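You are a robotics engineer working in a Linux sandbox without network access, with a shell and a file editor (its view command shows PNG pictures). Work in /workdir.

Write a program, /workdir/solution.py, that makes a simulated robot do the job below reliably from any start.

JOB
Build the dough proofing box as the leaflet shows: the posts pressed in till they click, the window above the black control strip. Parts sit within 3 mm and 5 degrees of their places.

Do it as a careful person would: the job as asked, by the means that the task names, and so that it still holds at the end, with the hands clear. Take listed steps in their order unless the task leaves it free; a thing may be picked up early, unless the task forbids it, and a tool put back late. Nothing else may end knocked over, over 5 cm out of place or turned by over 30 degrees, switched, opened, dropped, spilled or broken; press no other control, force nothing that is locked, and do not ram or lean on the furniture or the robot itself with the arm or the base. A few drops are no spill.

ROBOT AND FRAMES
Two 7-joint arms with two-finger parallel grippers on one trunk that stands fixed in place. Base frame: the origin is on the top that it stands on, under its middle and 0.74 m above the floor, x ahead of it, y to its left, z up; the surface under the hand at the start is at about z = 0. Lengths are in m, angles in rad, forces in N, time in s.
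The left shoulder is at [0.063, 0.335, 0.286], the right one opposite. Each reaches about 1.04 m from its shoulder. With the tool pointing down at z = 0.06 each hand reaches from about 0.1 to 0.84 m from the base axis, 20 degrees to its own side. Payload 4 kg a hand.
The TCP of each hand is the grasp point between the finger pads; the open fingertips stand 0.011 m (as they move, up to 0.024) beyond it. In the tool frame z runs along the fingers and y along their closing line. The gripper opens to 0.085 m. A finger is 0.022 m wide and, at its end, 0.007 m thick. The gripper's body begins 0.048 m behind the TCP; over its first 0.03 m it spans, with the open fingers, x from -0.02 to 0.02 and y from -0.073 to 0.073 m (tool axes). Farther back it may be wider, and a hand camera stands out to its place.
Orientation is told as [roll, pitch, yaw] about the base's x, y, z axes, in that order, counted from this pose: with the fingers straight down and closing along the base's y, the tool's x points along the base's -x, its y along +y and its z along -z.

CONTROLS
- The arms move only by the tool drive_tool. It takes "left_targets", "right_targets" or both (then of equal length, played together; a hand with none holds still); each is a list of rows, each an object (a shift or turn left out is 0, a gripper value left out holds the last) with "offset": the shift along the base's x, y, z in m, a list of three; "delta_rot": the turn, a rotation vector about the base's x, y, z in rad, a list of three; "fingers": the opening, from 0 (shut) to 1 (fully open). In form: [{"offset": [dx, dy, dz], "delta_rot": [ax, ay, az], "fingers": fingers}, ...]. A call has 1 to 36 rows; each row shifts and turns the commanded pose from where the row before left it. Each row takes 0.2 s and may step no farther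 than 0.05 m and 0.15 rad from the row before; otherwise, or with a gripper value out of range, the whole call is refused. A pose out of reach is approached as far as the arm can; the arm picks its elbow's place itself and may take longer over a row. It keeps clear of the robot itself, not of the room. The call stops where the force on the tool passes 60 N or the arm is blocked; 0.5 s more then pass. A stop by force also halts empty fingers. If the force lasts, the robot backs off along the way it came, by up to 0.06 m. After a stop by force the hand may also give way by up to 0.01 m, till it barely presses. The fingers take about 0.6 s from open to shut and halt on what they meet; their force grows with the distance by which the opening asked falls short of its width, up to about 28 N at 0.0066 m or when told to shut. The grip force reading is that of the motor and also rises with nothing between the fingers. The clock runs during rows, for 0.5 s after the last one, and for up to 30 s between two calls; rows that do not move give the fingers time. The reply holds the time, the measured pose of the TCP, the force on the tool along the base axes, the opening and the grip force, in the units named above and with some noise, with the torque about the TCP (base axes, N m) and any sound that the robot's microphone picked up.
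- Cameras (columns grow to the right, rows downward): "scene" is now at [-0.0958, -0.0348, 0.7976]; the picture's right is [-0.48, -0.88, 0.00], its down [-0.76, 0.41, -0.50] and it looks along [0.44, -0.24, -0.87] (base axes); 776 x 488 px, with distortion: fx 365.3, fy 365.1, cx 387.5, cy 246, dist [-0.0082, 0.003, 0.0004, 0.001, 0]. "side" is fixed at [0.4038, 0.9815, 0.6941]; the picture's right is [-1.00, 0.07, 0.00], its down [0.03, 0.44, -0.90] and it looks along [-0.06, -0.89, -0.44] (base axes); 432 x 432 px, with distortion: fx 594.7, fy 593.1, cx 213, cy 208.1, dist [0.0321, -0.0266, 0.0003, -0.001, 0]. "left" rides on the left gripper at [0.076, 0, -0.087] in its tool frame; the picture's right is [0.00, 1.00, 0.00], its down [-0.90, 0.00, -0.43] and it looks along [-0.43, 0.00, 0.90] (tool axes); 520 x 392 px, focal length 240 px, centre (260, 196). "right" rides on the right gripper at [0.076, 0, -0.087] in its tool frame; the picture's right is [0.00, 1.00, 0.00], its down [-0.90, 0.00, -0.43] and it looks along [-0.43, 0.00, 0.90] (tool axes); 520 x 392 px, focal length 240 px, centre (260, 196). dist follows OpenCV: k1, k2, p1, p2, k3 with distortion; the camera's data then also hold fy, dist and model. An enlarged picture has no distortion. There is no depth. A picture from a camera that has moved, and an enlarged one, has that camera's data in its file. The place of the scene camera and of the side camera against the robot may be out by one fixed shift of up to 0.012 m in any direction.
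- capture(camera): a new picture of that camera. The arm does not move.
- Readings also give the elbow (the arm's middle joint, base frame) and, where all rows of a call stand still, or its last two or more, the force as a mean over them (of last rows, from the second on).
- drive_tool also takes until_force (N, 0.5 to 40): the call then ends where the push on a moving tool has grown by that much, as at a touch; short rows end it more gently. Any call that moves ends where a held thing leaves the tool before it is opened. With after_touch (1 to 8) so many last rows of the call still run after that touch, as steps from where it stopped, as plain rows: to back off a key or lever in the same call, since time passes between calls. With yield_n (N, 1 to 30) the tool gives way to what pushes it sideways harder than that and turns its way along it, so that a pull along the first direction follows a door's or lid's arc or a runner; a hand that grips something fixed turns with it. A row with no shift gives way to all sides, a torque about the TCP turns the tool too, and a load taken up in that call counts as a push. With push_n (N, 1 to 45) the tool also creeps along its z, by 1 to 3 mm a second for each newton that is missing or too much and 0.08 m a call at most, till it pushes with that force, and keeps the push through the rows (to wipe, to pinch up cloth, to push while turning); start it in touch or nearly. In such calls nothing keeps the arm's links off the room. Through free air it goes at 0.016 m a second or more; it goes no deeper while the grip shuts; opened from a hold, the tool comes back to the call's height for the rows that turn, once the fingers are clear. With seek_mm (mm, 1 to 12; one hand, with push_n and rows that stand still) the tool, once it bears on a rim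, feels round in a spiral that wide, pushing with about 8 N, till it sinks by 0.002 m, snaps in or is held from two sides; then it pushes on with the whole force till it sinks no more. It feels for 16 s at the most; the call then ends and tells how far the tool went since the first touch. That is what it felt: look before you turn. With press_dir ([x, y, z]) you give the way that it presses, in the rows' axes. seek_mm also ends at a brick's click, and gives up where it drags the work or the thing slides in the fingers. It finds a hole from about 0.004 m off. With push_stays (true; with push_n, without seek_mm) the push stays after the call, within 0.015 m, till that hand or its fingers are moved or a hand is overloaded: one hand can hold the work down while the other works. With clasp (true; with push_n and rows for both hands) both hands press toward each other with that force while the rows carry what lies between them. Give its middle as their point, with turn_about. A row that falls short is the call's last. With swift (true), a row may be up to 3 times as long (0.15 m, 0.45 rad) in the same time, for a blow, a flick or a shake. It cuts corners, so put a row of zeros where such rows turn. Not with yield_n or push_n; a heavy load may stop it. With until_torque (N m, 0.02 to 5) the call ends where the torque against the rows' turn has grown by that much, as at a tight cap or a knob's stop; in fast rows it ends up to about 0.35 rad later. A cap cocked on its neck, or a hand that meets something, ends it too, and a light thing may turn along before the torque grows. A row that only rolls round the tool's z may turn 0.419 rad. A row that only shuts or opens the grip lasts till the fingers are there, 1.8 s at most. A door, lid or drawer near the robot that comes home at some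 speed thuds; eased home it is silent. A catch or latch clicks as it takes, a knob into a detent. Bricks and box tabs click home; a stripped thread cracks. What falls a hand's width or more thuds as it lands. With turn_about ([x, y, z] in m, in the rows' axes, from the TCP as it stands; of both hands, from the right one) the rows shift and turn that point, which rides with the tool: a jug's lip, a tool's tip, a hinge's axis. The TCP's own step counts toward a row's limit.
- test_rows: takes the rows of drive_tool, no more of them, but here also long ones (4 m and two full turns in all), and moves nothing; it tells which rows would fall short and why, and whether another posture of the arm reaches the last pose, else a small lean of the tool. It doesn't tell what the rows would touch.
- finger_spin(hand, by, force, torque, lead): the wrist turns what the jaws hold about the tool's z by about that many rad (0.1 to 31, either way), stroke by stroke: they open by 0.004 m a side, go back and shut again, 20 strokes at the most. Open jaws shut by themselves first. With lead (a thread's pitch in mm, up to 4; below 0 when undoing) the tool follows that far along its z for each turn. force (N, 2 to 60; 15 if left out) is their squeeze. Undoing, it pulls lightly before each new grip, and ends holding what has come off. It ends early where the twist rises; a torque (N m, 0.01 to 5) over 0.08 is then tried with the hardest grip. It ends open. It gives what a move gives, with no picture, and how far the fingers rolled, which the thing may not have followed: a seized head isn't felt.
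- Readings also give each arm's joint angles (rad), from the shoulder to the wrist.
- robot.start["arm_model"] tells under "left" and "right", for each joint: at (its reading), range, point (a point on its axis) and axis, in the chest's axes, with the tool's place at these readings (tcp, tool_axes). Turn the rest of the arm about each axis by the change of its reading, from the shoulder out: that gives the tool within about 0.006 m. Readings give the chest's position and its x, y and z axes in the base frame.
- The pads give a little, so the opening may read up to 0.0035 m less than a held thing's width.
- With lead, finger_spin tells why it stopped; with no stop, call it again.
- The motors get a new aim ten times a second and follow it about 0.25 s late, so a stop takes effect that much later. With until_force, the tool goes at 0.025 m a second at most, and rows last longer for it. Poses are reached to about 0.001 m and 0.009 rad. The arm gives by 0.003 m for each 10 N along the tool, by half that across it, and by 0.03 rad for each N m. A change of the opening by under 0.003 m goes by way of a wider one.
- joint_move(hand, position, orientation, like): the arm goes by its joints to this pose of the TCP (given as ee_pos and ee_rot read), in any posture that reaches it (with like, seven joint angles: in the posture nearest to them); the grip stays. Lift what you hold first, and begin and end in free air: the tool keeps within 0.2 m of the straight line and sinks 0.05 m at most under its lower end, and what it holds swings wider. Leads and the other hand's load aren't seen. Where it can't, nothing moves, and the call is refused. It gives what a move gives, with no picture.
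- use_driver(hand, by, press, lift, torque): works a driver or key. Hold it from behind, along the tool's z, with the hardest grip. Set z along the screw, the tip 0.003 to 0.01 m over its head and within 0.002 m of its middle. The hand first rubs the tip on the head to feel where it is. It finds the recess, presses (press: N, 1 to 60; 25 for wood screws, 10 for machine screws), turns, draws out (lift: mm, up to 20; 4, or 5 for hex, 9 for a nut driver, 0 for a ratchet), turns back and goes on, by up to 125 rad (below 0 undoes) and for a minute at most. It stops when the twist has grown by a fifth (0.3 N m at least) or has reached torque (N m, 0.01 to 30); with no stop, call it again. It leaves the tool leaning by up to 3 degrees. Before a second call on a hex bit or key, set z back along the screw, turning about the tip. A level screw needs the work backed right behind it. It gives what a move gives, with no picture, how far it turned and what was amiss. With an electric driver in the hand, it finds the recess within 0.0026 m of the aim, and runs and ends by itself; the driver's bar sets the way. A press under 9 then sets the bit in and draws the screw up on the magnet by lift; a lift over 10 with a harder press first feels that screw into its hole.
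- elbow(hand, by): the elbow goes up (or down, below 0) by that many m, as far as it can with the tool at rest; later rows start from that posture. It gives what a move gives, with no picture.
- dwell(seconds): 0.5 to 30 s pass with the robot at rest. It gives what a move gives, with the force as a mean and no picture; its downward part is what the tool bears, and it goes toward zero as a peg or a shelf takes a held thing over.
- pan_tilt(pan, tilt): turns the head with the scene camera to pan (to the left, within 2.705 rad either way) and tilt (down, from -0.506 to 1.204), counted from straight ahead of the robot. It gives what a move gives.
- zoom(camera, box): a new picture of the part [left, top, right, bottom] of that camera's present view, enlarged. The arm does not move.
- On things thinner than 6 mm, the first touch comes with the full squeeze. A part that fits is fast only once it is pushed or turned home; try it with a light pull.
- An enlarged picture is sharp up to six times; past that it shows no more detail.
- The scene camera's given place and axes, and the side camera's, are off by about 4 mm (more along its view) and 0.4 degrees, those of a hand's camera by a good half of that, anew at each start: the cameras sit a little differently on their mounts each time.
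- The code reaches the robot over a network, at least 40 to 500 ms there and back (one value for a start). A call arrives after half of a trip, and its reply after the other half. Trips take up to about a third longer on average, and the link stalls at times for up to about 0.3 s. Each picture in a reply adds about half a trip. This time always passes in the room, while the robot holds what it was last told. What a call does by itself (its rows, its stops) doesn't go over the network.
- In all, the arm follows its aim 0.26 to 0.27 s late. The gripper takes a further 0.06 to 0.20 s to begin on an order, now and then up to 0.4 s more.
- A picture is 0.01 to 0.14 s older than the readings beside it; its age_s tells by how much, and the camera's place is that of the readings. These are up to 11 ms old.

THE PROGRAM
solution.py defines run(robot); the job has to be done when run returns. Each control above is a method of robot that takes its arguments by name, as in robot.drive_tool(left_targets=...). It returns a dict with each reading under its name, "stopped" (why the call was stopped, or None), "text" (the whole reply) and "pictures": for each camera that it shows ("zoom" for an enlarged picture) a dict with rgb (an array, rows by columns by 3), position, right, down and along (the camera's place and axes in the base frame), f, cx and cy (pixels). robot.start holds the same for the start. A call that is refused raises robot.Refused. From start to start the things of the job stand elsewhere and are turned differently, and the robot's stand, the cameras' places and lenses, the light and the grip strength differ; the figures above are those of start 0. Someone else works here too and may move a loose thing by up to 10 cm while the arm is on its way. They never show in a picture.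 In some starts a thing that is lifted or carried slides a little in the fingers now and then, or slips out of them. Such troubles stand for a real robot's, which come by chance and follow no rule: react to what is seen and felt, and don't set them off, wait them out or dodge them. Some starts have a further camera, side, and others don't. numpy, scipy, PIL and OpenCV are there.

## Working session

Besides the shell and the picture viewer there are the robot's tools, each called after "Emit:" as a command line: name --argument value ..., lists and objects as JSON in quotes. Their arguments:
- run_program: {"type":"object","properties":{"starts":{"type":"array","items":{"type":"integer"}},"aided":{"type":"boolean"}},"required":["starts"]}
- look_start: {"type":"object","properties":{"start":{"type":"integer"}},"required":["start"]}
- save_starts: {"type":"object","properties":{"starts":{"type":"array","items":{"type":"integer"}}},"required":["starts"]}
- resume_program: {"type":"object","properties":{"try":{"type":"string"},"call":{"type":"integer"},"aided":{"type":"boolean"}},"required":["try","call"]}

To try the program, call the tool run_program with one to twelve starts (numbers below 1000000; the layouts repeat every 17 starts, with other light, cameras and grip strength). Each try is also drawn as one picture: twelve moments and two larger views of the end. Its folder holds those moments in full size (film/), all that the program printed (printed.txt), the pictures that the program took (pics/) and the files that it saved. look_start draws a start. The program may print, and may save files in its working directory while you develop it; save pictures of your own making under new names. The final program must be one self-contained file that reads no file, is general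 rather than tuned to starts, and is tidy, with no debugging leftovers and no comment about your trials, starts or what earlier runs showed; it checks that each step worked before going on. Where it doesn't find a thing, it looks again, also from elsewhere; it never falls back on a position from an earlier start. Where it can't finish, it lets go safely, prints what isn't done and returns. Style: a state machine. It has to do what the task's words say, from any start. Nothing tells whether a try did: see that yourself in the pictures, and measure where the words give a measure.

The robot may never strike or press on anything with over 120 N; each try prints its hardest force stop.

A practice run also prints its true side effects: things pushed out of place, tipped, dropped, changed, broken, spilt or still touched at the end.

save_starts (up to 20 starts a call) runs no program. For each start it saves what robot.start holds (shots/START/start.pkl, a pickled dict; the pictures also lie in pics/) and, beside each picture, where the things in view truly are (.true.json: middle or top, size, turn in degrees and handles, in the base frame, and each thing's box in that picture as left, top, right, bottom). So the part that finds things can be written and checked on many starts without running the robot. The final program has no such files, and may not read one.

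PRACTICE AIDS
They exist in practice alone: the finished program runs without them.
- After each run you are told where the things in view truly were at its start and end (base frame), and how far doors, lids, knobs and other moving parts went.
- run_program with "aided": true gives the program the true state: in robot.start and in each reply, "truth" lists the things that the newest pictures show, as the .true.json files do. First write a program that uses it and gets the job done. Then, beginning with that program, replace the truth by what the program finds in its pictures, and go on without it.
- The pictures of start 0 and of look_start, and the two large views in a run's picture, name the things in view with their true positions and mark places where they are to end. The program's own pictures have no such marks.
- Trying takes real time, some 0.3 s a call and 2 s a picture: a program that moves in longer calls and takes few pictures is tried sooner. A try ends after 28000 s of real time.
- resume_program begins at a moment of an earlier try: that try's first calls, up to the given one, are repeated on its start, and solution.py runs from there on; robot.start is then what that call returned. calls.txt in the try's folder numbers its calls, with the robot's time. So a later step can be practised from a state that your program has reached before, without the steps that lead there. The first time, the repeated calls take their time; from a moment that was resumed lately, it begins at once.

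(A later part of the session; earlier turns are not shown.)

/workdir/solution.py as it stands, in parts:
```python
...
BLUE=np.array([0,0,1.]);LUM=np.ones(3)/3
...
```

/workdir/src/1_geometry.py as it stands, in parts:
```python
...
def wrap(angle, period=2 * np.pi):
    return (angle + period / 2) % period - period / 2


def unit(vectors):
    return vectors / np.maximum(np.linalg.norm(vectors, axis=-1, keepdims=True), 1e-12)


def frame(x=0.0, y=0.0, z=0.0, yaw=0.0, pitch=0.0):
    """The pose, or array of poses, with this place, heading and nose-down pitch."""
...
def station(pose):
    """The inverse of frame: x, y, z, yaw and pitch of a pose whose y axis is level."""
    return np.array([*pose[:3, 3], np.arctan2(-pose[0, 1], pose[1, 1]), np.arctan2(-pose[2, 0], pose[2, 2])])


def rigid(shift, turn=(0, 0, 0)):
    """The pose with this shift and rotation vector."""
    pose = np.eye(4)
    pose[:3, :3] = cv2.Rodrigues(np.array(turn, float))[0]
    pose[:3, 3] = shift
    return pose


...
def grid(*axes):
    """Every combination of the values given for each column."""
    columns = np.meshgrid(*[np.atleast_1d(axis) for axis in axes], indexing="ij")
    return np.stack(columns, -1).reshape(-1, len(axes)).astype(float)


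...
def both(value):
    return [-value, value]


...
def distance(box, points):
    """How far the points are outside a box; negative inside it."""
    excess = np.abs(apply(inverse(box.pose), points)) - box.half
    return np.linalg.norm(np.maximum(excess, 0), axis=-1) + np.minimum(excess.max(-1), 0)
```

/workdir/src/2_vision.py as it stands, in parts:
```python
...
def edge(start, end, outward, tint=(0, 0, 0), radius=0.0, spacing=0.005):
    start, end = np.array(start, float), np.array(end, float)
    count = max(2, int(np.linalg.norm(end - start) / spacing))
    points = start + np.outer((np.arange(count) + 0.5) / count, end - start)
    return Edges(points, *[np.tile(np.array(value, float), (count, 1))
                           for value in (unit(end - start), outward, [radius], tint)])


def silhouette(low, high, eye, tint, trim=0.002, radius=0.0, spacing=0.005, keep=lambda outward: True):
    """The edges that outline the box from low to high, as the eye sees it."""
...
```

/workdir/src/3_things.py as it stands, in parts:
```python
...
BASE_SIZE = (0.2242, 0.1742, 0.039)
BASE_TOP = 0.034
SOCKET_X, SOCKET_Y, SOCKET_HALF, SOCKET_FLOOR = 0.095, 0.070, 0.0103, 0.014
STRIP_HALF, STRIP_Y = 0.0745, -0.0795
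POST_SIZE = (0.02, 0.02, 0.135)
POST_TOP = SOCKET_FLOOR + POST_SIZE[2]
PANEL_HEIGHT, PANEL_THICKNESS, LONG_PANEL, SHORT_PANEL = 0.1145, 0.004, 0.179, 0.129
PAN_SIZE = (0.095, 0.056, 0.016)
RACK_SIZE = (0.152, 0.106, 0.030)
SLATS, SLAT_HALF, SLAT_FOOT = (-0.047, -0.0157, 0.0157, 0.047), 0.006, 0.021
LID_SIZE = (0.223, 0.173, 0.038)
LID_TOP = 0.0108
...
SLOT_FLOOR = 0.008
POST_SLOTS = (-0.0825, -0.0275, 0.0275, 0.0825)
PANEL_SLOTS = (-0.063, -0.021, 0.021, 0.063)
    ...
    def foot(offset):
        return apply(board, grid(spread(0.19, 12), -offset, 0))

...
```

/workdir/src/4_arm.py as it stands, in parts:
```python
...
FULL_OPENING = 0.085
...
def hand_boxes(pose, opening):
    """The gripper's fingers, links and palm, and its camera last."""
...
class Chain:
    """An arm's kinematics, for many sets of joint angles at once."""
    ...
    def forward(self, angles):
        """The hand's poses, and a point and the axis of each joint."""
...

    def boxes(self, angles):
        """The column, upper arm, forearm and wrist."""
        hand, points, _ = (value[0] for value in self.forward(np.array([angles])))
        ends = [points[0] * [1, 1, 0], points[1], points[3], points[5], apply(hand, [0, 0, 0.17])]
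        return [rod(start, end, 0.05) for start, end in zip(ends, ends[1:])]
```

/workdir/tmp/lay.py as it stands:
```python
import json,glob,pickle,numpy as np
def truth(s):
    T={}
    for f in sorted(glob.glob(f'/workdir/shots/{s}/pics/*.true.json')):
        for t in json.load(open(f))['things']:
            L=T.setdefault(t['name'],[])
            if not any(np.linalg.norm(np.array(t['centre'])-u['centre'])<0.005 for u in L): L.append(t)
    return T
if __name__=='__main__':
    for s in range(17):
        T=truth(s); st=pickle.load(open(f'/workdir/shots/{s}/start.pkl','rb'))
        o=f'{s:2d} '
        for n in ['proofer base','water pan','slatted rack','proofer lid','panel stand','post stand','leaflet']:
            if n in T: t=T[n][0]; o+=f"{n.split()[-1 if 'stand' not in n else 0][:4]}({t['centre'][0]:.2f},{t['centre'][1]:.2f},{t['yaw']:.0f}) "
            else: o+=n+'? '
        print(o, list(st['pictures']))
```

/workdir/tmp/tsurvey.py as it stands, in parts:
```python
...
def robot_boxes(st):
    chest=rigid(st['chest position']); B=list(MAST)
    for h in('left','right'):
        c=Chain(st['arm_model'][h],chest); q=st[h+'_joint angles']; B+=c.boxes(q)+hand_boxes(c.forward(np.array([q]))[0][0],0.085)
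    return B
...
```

View /workdir/tmp/m0.png

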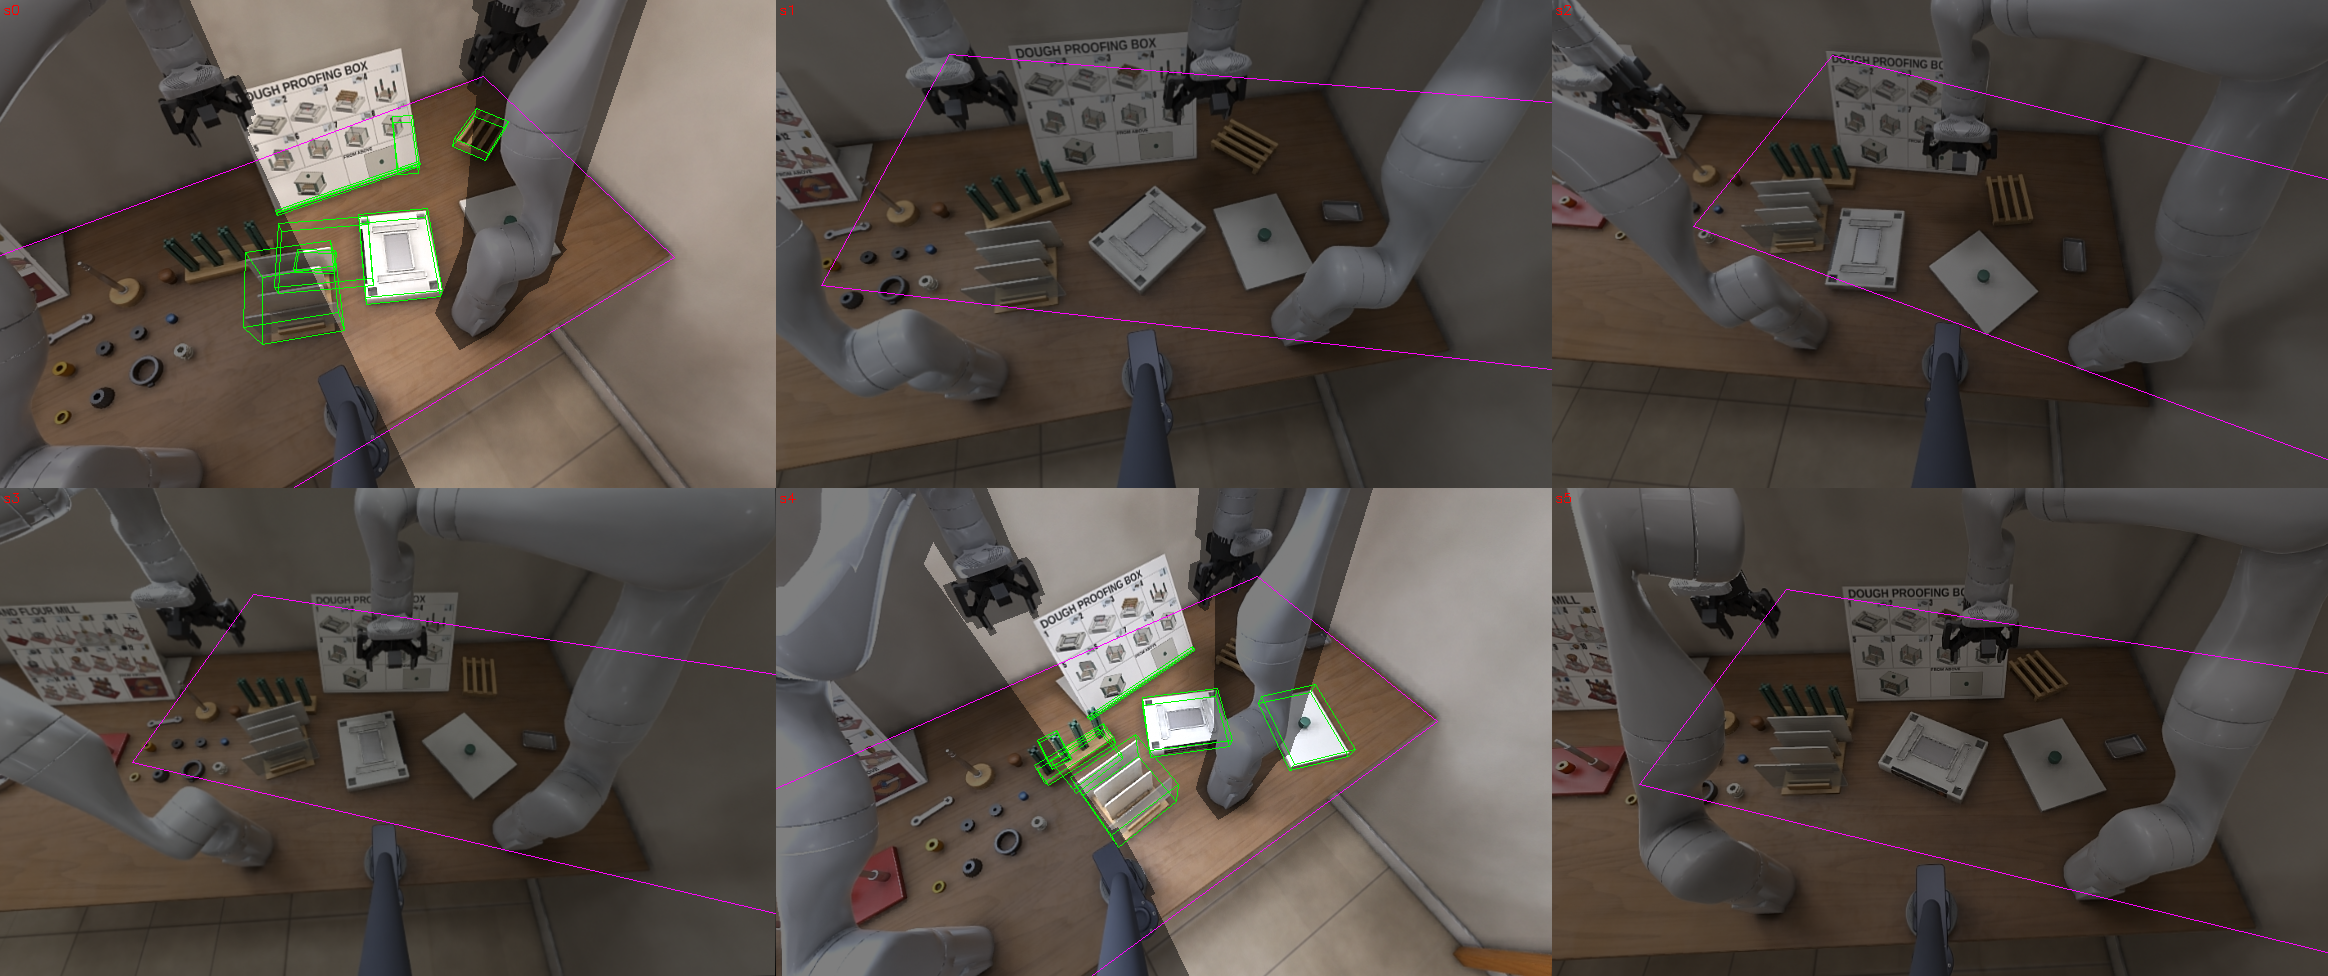

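```bash
cd /workdir; sed -i 's/B=list(MAST)/B=MAST[:1]/' tmp/tsurvey.py; (python3 tmp/tsurvey.py "range(17)" > tmp/o1.txt &  python3 tmp/tsurvey.py "range(17,34)" > tmp/o2.txt; wait); cat tmp/o1.txt tmp/o2.txt
```

```text
 0 table 0.59 (0.74 -0.86 0) |leaflet 0.73   8   1 |base 0.91   8  -0 |lid 0.47 773 -65 |posts 0.83   7   6 |panels 0.86   4   1 |rack 0.43   8   0 |pan 0.43 1264 -41 5.1s
 1 table 0.56 (0.73 -0.63 0) |leaflet 0.59  10  -2 |base 0.77  12  -1 |lid 0.83  15  -0 |posts 0.82  14  -0 |panels 0.71  11  -1 |rack 0.77  11   0 |pan 0.39 1276 -72 5.1s
 2 table 0.71 (0.74 -0.45 0) |leaflet 0.55 ? |base 0.84   2   0 |lid 0.91   2  -0 |posts 0.77   3   0 |panels 0.62   4  -0 |rack 0.97   2  -0 |pan 0.99   3   1 6.0s
 3 table 0.56 (0.76 -0.64 1) |leaflet 0.90   2  -1 |base 0.91   3   1 |lid 0.88   3  -0 |posts 0.72  10   5 |panels 0.65   7   0 |rack 0.99   4  -1 |pan 0.53   4 -12 5.4s
 4 table 0.55 (0.69 -0.99 0) |leaflet 0.84   6  -0 |base 0.67   4  -1 |lid 0.70   9  -0 |posts 0.85   5  -3 |panels 0.65   5  -1 |rack 0.48 663 -16 |pan 0.45 1295 -73 6.1s
 5 table 0.56 (0.74 -0.64 0) |leaflet 0.56  11  -3 |base 0.80  11  -0 |lid 0.93  13  -1 |posts 0.68  26   5 |panels 0.69   9  -1 |rack 0.93   9  -1 |pan 0.53   9  -5 5.2s
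 6 table 0.64 (0.69 -0.60 0) |leaflet 0.87  10  -1 |base 0.85  10  -1 |lid 0.92  12  -0 |posts 0.84  10  -0 |panels 0.65   8  -0 |rack 0.80   8  -0 |pan 0.41   8   3 5.4s
 7 table 0.61 (0.74 -0.58 0) |leaflet 0.73 ? |base 0.83  10   0 |lid 0.96  10  -0 |posts 0.87   8   0 |panels 0.68  10   1 |rack 1.00  11  -0 |pan 0.92   7   0 5.6s
 8 table 0.61 (0.75 -0.64 0) |leaflet 0.68  13  -1 |base 0.82   7  -0 |lid 0.79   7   0 |posts 0.89   6   4 |panels 0.67   5   0 |rack 0.93   7   0 |pan 0.35 1296  16 5.3s
 9 table 0.58 (0.76 -0.84 1) |leaflet 0.76  11   1 |base 0.85   7  -0 |lid 0.42 776  -1 |posts 0.83   8   4 |panels 0.67  10   1 |rack 0.81  15  -0 |pan 0.44 267   6 6.0s
10 table 0.56 (0.74 -0.95 0) |leaflet 0.78   5   0 |base 0.76   9  -0 |lid 0.62  10  -2 |posts 0.79  10  -3 |panels 0.86   6   0 |rack 0.43 657  78 |pan 0.58  12  -2 5.6s
11 table 0.54 (0.74 -0.83 0) |leaflet 0.86   4   0 |base 0.81   5  -1 |lid 0.40 625   3 |posts 0.80   6  -1 |panels 0.80   3  -0 |rack 0.97  15  -0 |pan 0.41 749  58 5.7s
12 table 0.59 (0.73 -1.15 -1) |leaflet 0.49   4  -0 |base 0.41 284  45 |lid 0.45 1192  72 |posts 0.82   8   0 |panels 0.73   6  -1 |rack 0.46 552 -13 |pan 0.67   3  -3 5.4s
13 table 0.56 (0.74 -0.65 0) |leaflet 0.49   7   0 |base 0.80   6  -0 |lid 0.88   5  -1 |posts 0.85  13   3 |panels 0.80   6  -1 |rack 0.82   2  -1 |pan 0.40 832 -29 5.8s
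14 table 0.68 (0.70 -0.48 0) |leaflet 0.81 ? |base 0.79   7   0 |lid 0.93   9   1 |posts 0.82   8   1 |panels 0.52  74   3 |rack 0.99   9  -0 |pan 0.84   8   1 5.5s
15 table 0.46 (0.75 -0.76 0) |leaflet 0.58 ? |base 0.82   1   1 |lid 0.71   9   1 |posts 0.81   5   5 |panels 0.71   0  -1 |rack 0.77   8   1 |pan 0.56   7  -4 5.3s
16 table 0.59 (0.75 -0.85 0) |leaflet 0.83  10   1 |base 0.84  10  -0 |lid 0.44 655  35 |posts 0.84  10   1 |panels 0.87   9  -0 |rack 0.47 712  40 |pan 0.83  14   1 5.2s
17 table 0.58 (0.75 -0.82 0) |leaflet 0.68  13   1 |base 0.92  10  -0 |lid 0.47 794 -63 |posts 0.83  13   4 |panels 0.87  11  -0 |rack 0.63  17  -1 |pan 0.43 257 -53 5.3s
18 table 0.49 (0.74 -0.65 0) |leaflet 0.74   6  -1 |base 0.78   9   0 |lid 0.84   8  -0 |posts 0.84  13  -0 |panels 0.67  10  -1 |rack 0.78  12  -1 |pan 0.38 1394  60 5.6s
19 table 0.45 (0.76 -0.46 0) |leaflet 0.48  14  -2 |base 0.69  14   0 |lid 0.66   8  -2 |posts 0.70  23  -2 |panels 0.55  14   1 |rack 0.98  11  -2 |pan 0.98  11  -2 5.8s
20 table 0.54 (0.74 -0.66 0) |leaflet 0.58   6  -1 |base 0.88   6   1 |lid 0.78   5  -0 |posts 0.65  14   5 |panels 0.66   9  -1 |rack 0.95   7  -1 |pan 0.60   4  -1 5.9s
21 table 0.53 (0.70 -0.98 1) |leaflet 0.78  13  -0 |base 0.64  12   0 |lid 0.71  11  -0 |posts 0.86  16  -3 |panels 0.64  13  -2 |rack 0.52 592  74 |pan 0.63  10  -2 5.7s
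22 table 0.62 (0.76 -0.64 1) |leaflet 0.54   6   0 |base 0.77   6   1 |lid 0.67   8  -1 |posts 0.71  20   2 |panels 0.70   5   0 |rack 0.73   8  -5 |pan 0.59  10  -2 5.5s
23 table 0.57 (0.71 -0.57 1) |leaflet 0.83  13   0 |base 0.84  13   0 |lid 0.92  16  -0 |posts 0.82  10  -0 |panels 0.65  13   1 |rack 0.76  14   1 |pan 0.40  16  -2 5.5s
24 table 0.52 (0.75 -0.60 0) |leaflet 0.80   6  -1 |base 0.85   9   0 |lid 0.89   6  -0 |posts 0.82   5   2 |panels 0.71   7  -0 |rack 0.96   2   2 |pan 0.90   7   0 5.9s
25 table 0.52 (0.76 -0.64 1) |leaflet 0.66   3   0 |base 0.80   3   1 |lid 0.79   1   0 |posts 0.92   8   3 |panels 0.66   5   0 |rack 0.95   1   2 |pan 0.40 1434  47 5.1s
26 table 0.59 (0.74 -0.85 0) |leaflet 0.85   5   0 |base 0.86   8  -0 |lid 0.42 773  -1 |posts 0.85  11   4 |panels 0.66   6  -1 |rack 0.42  16  -3 |pan 0.39 718 -77 5.9s
27 table 0.58 (0.74 -0.95 0) |leaflet 0.71   3  -1 |base 0.80   5  -0 |lid 0.46 1067 -60 |posts 0.83   7  -3 |panels 0.91   4   0 |rack 0.65   6  -1 |pan 0.41 1242  10 5.7s
28 table 0.61 (0.73 -0.87 0) |leaflet 0.81  19  -0 |base 0.82  16  -1 |lid 0.43 605   3 |posts 0.86  19   2 |panels 0.83  17  -0 |rack 0.72  26  -0 |pan 0.46 252 -34 5.7s
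29 table 0.62 (0.75 -1.12 0) |leaflet 0.69 917   4 |base 0.43 264  46 |lid 0.71  16  -0 |posts 0.88  12  -3 |panels 0.73  13  -1 |rack 0.47 582 -10 |pan 0.84  21  -0 5.6s
30 table 0.54 (0.74 -0.65 0) |leaflet 0.73  11   0 |base 0.74  10  -1 |lid 0.87  10  -1 |posts 0.89  13   1 |panels 0.81   9  -1 |rack 0.82   9  -1 |pan 0.37 883 -29 5.8s
31 table 0.67 (0.69 -0.49 0) |leaflet 0.74   9  -1 |base 0.79   1   0 |lid 0.84   1  -0 |posts 0.81   4   3 |panels 0.50   7   3 |rack 0.98   2   1 |pan 0.92   6   1 5.0s
32 table 0.58 (0.74 -0.74 0) |leaflet 0.69   3  -0 |base 0.81   2  -1 |lid 0.78   5  -1 |posts 0.76   7   3 |panels 0.69   4  -1 |rack 0.58   8  -3 |pan 0.58   2  -1 5.2s
33 table 0.55 (0.74 -0.85 0) |leaflet 0.68   6   1 |base 0.80   7  -0 |lid 0.48 1021 -50 |posts 0.80  11   1 |panels 0.87  11  -0 |rack 0.87  14  -0 |pan 0.84   9  -2 5.2s
```

```bash
cd /workdir; cat >> src/3_things.py <<'E'

def upper(outward):
    return outward[2] > 0


def top_edges(size, tint, trim=0.004, radius=0.0):
    """The upper edges that outline a block of this size."""
    high = np.array(size) * [0.5, 0.5, 1]
    return lambda eye: silhouette(high * [-1, -1, 0], high, eye, tint, trim, radius, keep=upper)


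def base_edges(eye):
    """The base's upper outline, the black strip's inner edge and the near rims of the sockets."""
    high = np.array([BASE_SIZE[0] / 2, BASE_SIZE[1] / 2, BASE_TOP])
    edges = silhouette(high * [-1, -1, 0], high, eye, BLUE, 0.006, 0.003, keep=lambda out: out[2] > 0 and out[1] >= 0)
    edges.append(edge((-0.07, STRIP_Y, BASE_TOP), (0.07, STRIP_Y, BASE_TOP), (0, -1, 0), LIGHT))
    for socket in grid(both(SOCKET_X), both(SOCKET_Y), BASE_TOP):
        for side in np.array([(1, 0, 0), (-1, 0, 0), (0, 1, 0), (0, -1, 0)]):
            if (eye - socket) @ side > SOCKET_HALF:
                middle, along = socket + SOCKET_HALF * side, 0.008 * np.cross(side, (0, 0, 1))
                edges.append(edge(middle - along, middle + along, -side, LIGHT, spacing=0.003))
    return edges


def rack_edges(eye):
    half, top = RACK_SIZE[0] / 2, RACK_SIZE[2]
    return [line for y in SLATS
            for line in silhouette((-half, y - SLAT_HALF, SLAT_FOOT), (half, y + SLAT_HALF, top), eye,
                                   (0.7, 0.5, -1.2), spacing=0.0027, keep=upper)]


def post_edges(eye):
    high = np.array(POST_SIZE) * [0.5, 0.5, 1]
    return silhouette(high * [-1, -1, 0], high, eye, (-1, 0, 0), spacing=0.002)


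def panel_edges(length):
    high = np.array([length / 2, PANEL_THICKNESS / 2, PANEL_HEIGHT])
    return lambda eye: silhouette(high * [-1, -1, 0], high, eye, (0, 0, 0), trim=0.005, spacing=0.003)


@dataclass(frozen=True, eq=False)
class Kind:
    """How a kind of part is gripped and seated. Heights are those of the part's foot."""
    size: tuple
    edges: object
    grip_height: float          # of the TCP above the foot
    width: float                # opening that holds it
    gape: float                 # opening that passes over it
    headings: int               # evenly spaced turns of the hand that can grip it
    symmetry: int               # evenly spaced turns at which it fits its seat
    offsets: tuple              # where along it the fingers may grip
    look_height: float          # how far above the grip the hand stands to see it whole
    entry: float                # height over the table at which it starts to enter its seat


PAN = Kind(PAN_SIZE, top_edges(PAN_SIZE, (0, 0, 0), trim=0.012), 0.026, 0.056, 0.078, 2, 2, (0, -0.02, 0.02), 0.12, 0.039)
RACK = Kind(RACK_SIZE, rack_edges, 0.040, 0.0435, 0.056, 2, 2, (0, -0.02, 0.02), 0.15, 0.039)
POST = Kind(POST_SIZE, post_edges, 0.125, 0.02, 0.04, 4, 4, (0,), 0.12, BASE_TOP)
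LONG, SHORT = (Kind((length, PANEL_THICKNESS, PANEL_HEIGHT), panel_edges(length), 0.106, PANEL_THICKNESS, 0.032,
                    2, 2, (0, -0.015, 0.015), 0.13, POST_TOP) for length in (LONG_PANEL, SHORT_PANEL))
LID = Kind(LID_SIZE, top_edges((*LID_SIZE[:2], LID_TOP), BLUE, radius=0.001), 0.040, 0.029, 0.064, 12, 2, (0,), 0.2, POST_TOP)
LID_SEAT = POST_TOP - 0.006


@dataclass(eq=False)
class Part:
    """A part lies at `offset` in the frame of its `holder`: itself, a stand, the base or a hand."""
    name: str
    kind: Kind
    seats: list
    holder: str
    offset: np.ndarray
    tries: int = 0


def parts_in_order():
    """The parts in the order of the leaflet's steps, each with the seats that suit it in the base's frame."""
    def loose(name, kind, height):
        return Part(name, kind, [frame(z=height)], name, np.eye(4))

    def panel(name, kind, slot, *seats):
        return Part(name, kind, [frame(x, y, BASE_TOP, yaw) for x, y, yaw in seats],
                    "panel stand", frame(0, PANEL_SLOTS[slot], SLOT_FLOOR))

    sockets = list(frame(*grid(both(SOCKET_X), both(SOCKET_Y), SOCKET_FLOOR).T))
    sides = [(x, 0, np.pi / 2) for x in both(SOCKET_X)]
    return [loose("pan", PAN, BASE_TOP), loose("rack", RACK, BASE_TOP),
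            *[Part(f"post {number}", POST, sockets, "post stand", frame(x, 0, SLOT_FLOOR))
              for number, x in enumerate(POST_SLOTS[::-1], 1)],
            panel("back panel", LONG, 3, (0, SOCKET_Y, 0)),
            panel("side panel 1", SHORT, 2, *sides), panel("side panel 2", SHORT, 1, *sides),
            panel("window", LONG, 0, (0, -SOCKET_Y, 0)),
            loose("lid", LID, LID_SEAT)]

E
python3 - <<'E'
s=open('/workdir/src/4_arm.py').read()
s=s.replace('''    def boxes(self, angles):''','''    def follow(self, angles, paths):
        """Follows paths of stations with the least joint motion, as the arm's own control does.

        Gives the joint angles and the joints' points along each path, and its worst miss.
        """
        targets = frame(*np.moveaxis(paths, -1, 0))
        angles = np.broadcast_to(angles, (len(paths), 7))
        hand, points, axes = self.forward(angles)
        trail, worst = [], np.zeros(len(paths))

        def error(target):
            turn = np.cross(hand[:, :3, :3], target[:, :3, :3], axis=1).sum(2) / 2
            return np.concatenate([target[:, :3, 3] - hand[:, :3, 3], turn], 1)

        for target in np.moveaxis(targets, 1, 0):
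            for _ in range(2):
                jacobian = np.concatenate([np.cross(axes, hand[:, None, :3, 3] - points), axes], 2)
                normal = jacobian.transpose(0, 2, 1) @ jacobian + 1e-4 * np.eye(6)
                change = (jacobian @ np.linalg.solve(normal, error(target)[..., None]))[..., 0]
                angles = np.clip(angles + np.clip(change, -0.5, 0.5), *self.range.T)
                hand, points, axes = self.forward(angles)
            worst = np.maximum(worst, np.linalg.norm(error(target) * [1, 1, 1, 0.2, 0.2, 0.2], axis=1))
            trail.append((angles, points))
        return *(np.stack(values, 1) for values in zip(*trail)), worst

    def strain(self, angles):
        """A cost that grows as joints near their limits along each path."""
        low = (angles - self.range[:, 0]) / [0.5, 0.3, 0.5, 0.55, 0.5, 0.3, 0.5]
        high = (self.range[:, 1] - angles) / [0.5, 0.3, 0.5, 0.17, 0.5, 0.3, 0.5]
        room = np.minimum(low, high).min(1)
        return np.where(room.min(1) < 0.15, np.inf, 5 * (np.maximum(1 - room, 0) ** 2).sum(1))

    def boxes(self, angles):''')
s+='''
# Balls (x, y, z, radius) that enclose a hand, in its frame.
HAND_BALLS = np.array([(0, -0.035, -0.003, 0.018), (0, 0.035, -0.003, 0.018), (0, -0.047, 0.05, 0.028),
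                       (0, 0.047, 0.05, 0.028), (0, 0, 0.1, 0.045), (0.085, 0, 0.1, 0.03), (0, 0, 0.165, 0.047),
                       (0.05, -0.022, 0.155, 0.028), (0.05, 0.022, 0.155, 0.028), (0, 0, 0.24, 0.048)])
ROW_STEP, ROW_TURN, MOST_ROWS = 0.044, 0.135, 36


class Trouble(Exception):
    """A step can't be carried out."""


def rows_needed(start, end):
    """How many full rows lie between two stations."""
    change = end - start
    return np.maximum(np.linalg.norm(change[..., :3], axis=-1) / ROW_STEP, np.linalg.norm(change[..., 3:], axis=-1) / ROW_TURN)


def between(start, end, count):
    """Evenly spaced stations after each start, up to its end."""
    return start[..., None, :] + (end - start)[..., None, :] * np.linspace(0, 1, count + 1)[1:, None]


def eased(start, end, pace):
    """Stations, one a row, that speed up from the start and slow down to the end."""
    rows = rows_needed(start, end) / pace
    count = int(np.ceil(rows + 2)) if rows > 0.6 else 1
    speed = np.minimum(np.minimum(np.arange(1, count + 1), np.arange(count, 0, -1)) / 3, 1)
    return list(start + np.outer(np.cumsum(speed) / speed.sum(), end - start))


class Link:
    """The robot's controls, and its latest readings."""

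    def __init__(self, robot):
        self.robot, self.readings = robot, robot.start

    def call(self, control, **arguments):
        try:
            reply = getattr(self.robot, control)(**arguments)
        except self.robot.Refused as refusal:
            raise Trouble(f"{control} was refused: {refusal}") from refusal
        if "left_ee_pos" in reply:
            self.readings = reply
        return reply


class Arm:
    """One arm: its readings, the cost of its postures and its moves. A station is (x, y, z, yaw, pitch)."""

    def __init__(self, link, side):
        self.link, self.side = link, side
        self.outward = 1 if side == "left" else -1
        chest = np.eye(4)
        chest[:3] = np.column_stack([*link.readings["chest axes"], link.readings["chest position"]])
        self.chain = Chain(link.readings["arm_model"][side], chest)
        self.shoulder = self.chain.points[0, :2]

    def reading(self, name):
        return self.link.readings[f"{self.side}_{name}"]

    @property
    def pose(self):
        return rigid(self.reading("ee_pos"), Rotation.from_euler("xyz", self.reading("ee_rot")).as_rotvec()) @ frame(yaw=np.pi)

    @property
    def angles(self):
        return np.array(self.reading("joint angles"))

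    def links(self):
        return self.chain.boxes(self.angles)

    def gripper(self):
        return hand_boxes(self.pose, self.reading("opening"))

    def clearance(self, paths, joints, boxes, load=()):
        """How close the arm, and the points of its load, come to the boxes along each path."""
        balls = np.concatenate([HAND_BALLS, np.column_stack([np.reshape(load, (-1, 3)), np.zeros(len(load))])])
        poses = frame(*np.moveaxis(paths, -1, 0))
        centres = balls[:, :3] @ poses[..., :3, :3].swapaxes(-1, -2) + poses[..., None, :3, 3]
        elbow, wrist = joints[:, :, 3:4], joints[:, :, 5:6]
        forearm = elbow + (wrist - elbow) * np.linspace(0, 1, 4)[:, None]
        centres = np.concatenate([centres, forearm], 2).reshape(len(paths), -1, 3)
        radii = np.tile(np.concatenate([balls[:, 3], [0.06, 0.05, 0.05, 0.055]]), paths.shape[1])
        return np.min([(distance(box, centres) - radii).min(1) for box in boxes], 0)

    def rate(self, stations, boxes, rise):
        """The cost of working at each station and rising from it; infinite where the arm can't."""
        azimuth = np.arctan2(*(stations[:, :2] - self.shoulder).T[::-1])
        angles = np.tile([0, 0.3, 0, 1.7, 0, np.pi - 2, 0], (len(stations), 1))
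        angles[:, 0] = azimuth * np.sign(self.chain.axes[0, 2])
        start = np.array([station(pose) for pose in self.chain.forward(angles)[0]])
        low = stations.copy()
        low[:, 3] = start[:, 3] + wrap(low[:, 3] - start[:, 3])
        high = low + [0, 0, rise, 0, 0]
        angles = self.chain.follow(angles, between(start, high, 12))[0][:, -1]
        paths = between(high, low, 4)
        paths = np.concatenate([high[:, None], paths], 1)
        angles, joints, miss = self.chain.follow(angles, paths)
        room = self.clearance(paths, joints, boxes)
        cost = self.chain.strain(angles) + 6 * np.maximum(1 - room / 0.04, 0) ** 2 + 0.1 * angles[:, -1, 6] ** 2
        return np.where((miss > 0.003) | (room < 0), np.inf, cost)

    def route(self, goal, fixed, loose, load, lowest):
        """Stations that lead up, over and down to the goal, clear of the fixed and over the loose boxes."""
        start = station(self.pose)
        turn = wrap(goal[3] - start[3])
        across = unit(np.array([start[1] - goal[1], goal[0] - start[0]]))
        best = (np.inf, None)
        for detours in ((0,), (-0.27, -0.17, -0.08, 0.08, 0.17, 0.27)):
            options = grid((turn, turn - np.copysign(2 * np.pi, turn)), (0, 0.025, 0.05, 0.09, 0.13, 0.17, 0.22), detours)
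            corners = np.tile([start, start, (start + goal) / 2, goal, goal], (len(options), 1, 1))
            corners[:, 1:4, 2] = max(start[2], goal[2], lowest) + options[:, 1:2]
            corners[:, 2:, 3] = start[3] + options[:, :1] * [0.5, 1, 1]
            corners[:, 2, :2] += options[:, 2:] * across
            legs = [between(corners[:, i], corners[:, i + 1], count) for i, count in enumerate((4, 10, 10, 4))]
            paths = np.concatenate(legs, 1)
            angles, joints, miss = self.chain.follow(self.angles, paths)
            level = slice(3, 24)
            room = np.minimum(self.clearance(paths, joints, fixed),
                              self.clearance(paths[:, level], joints[:, level], fixed + loose, load))
            penalty = 40 * np.maximum(1 - room / 0.03, 0) ** 2 + 2 * np.minimum(self.chain.strain(angles), 20)
            cost = np.where((miss > 0.01) | (room < -0.01), np.inf,
                            penalty + rows_needed(corners[:, :-1], corners[:, 1:]).sum(1))
            index = np.argmin(cost)
            if cost[index] < best[0]:
                best = (cost[index], corners[index, [1, 2, 3, 4] if options[index, 2] else [1, 3, 4]])
                if penalty[index] < 2:
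                    break
        if best[1] is None:
            raise Trouble(f"the {self.side} arm has no clear way")
        return best[1]

    def drive(self, stations, pace=1.0, fingers=None, **options):
        """Moves through the stations, counted from the measured pose. Gives why it stopped, or None."""
        poses, last = [self.pose], station(self.pose)
        stations = np.array(stations, float)
        stations[:, 3] += last[3] + wrap(stations[0, 3] - last[3]) - stations[0, 3]
        for target in stations:
            if rows_needed(last, target) > 0.02 or len(stations) == 1:
                poses += [frame(*step) for step in eased(last, target, pace)]
                last = target
        rows = [{"offset": (new[:3, 3] - old[:3, 3]).tolist(),
                 "delta_rot": Rotation.from_matrix(new[:3, :3] @ old[:3, :3].T).as_rotvec().tolist()}
                for old, new in zip(poses, poses[1:] + poses[-1:])]
        if fingers is not None:
            rows[0]["fingers"] = min(fingers / FULL_OPENING, 1.0)
        for first in range(0, len(rows), MOST_ROWS):
            reply = self.link.call("drive_tool", **{f"{self.side}_targets": rows[first:first + MOST_ROWS]}, **options)
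            if reply["stopped"]:
                return reply["stopped"]
        return None

    def move(self, pose, **options):
        return self.drive([station(pose)], **options)

    def settle(self, pose):
        """Takes out what the play in the joints has left between the hand and this pose."""
        for _ in range(3):
            shift, turn = gap(self.pose, pose)
            if (shift < 0.0004 and turn < 0.003) or self.move(pose):
                break

    def set_fingers(self, opening):
        self.link.call("drive_tool", **{f"{self.side}_targets": [{"fingers": min(opening / FULL_OPENING, 1.0)}]})

'''
open('/workdir/src/4_arm.py','w').write(s)
E
grep -o "heard[^\"]\{0,80\}" runs/006_start5/printed.txt | head; grep -i "left the tool" runs/006_start5/printed.txt | cut -c1-400 | head -3; python3 - <<'E'
import pickle
s=pickle.load(open('/workdir/shots/5/start.pkl','rb')); print(s['chest axes'],s['text'][:1500]); print({k:v for k,v in s['pictures']['left'].items() if k!='rgb'})
E
```

```text
heard', 'thud'), ('stopped in row 14 (right hand)', 'the held thing left the tool; th
heard', 'snap'), ('stopped in row 2 (left hand)', 
heard: snap
r [ 0.3574 -0.0164  0.15  ] e [  85.5 -173.1    1.6] [  -3.    3. -839.] F [0.3, -0.9, 0.0] op 0.0 32.6 q [ 0.42  0.42  0.09  1.87 -0.05  0.85 -0.05] t 47.7 stopped in row 14 (right hand): the held thing left the tool; the commanded pose is now the measured one [('heard', 'thud'), ('stopped in row 14 (right hand)', 'the held thing left the tool; the commanded pose is now the measured one')]
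l [ 0.3757 -0.1332  0.1383] e [-1.7 -1.1  5.4] [12. -4.  8.] F [0.5, 0.0, 0.0] op 0.0001 33.2 q [ 0.92  0.74 -0.1   1.31  0.09  1.1  -0.56] t 111.0 stopped in row 2 (left hand): the held thing left the tool; the commanded pose is now the measured one [('stopped in row 2 (left hand)', 'the held thing left the tool; the commanded pose is now the measured one')]
stopped in row 2 (left hand): the held thing left the tool; the commanded pose is now the measured one
[[1.0, 0.0004, 0.0], [-0.0004, 1.0, 0.0], [0.0, 0.0, 1.0]] clock: 0.0
left_ee_pos: [0.5128, 0.3611, 0.2909]
left_ee_rot: [0.0, -0.002, 0.0]
left_wrist_force: [0.3, 0.4, 0.2]
left_torque: [0.01, 0.01, 0.0]
left_opening: 0.0852
left_grasp_force: 0.0
left_joint angles: [0.637, 0.534, 1.159, 1.489, -0.49, 1.436, -2.606]
left_elbow: [0.2411, 0.2069, 0.6455]
right_ee_pos: [0.4466, -0.1093, 0.2703]
right_ee_rot: [0.0, 0.0, 0.0]
right_wrist_force: [-1.0, -0.2, -0.3]
right_torque: [0.01, -0.02, -0.01]
right_opening: 0.0853
right_grasp_force: 0.0
right_joint angles: [0.15, 0.412, -0.536, 1.524, 0.216, 1.265, 2.426]
right_elbow: [0.2244, -0.3093, 0.6739]
chest position: [-0.0001, 0.0001, 0.2856]
chest axes: [[1.0, 0.0004, 0.0], [-0.0004, 1.0, 0.0], [0.0, 0.0, 1.0]]
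head pan, tilt: [-0.049, 1.004]
{'position': array([0.4377, 0.3605, 0.3765]), 'right': array([ 9.e-04,  1.e+00, -2.e-04]), 'down': array([ 9.020e-01, -7.000e-04,  4.317e-01]), 'along': array([ 4.317e-01, -6.000e-04, -9.020e-01]), 'f': 240.3, 'cx': 260.0, 'cy': 196.0, 'age_s': 0.033}
```

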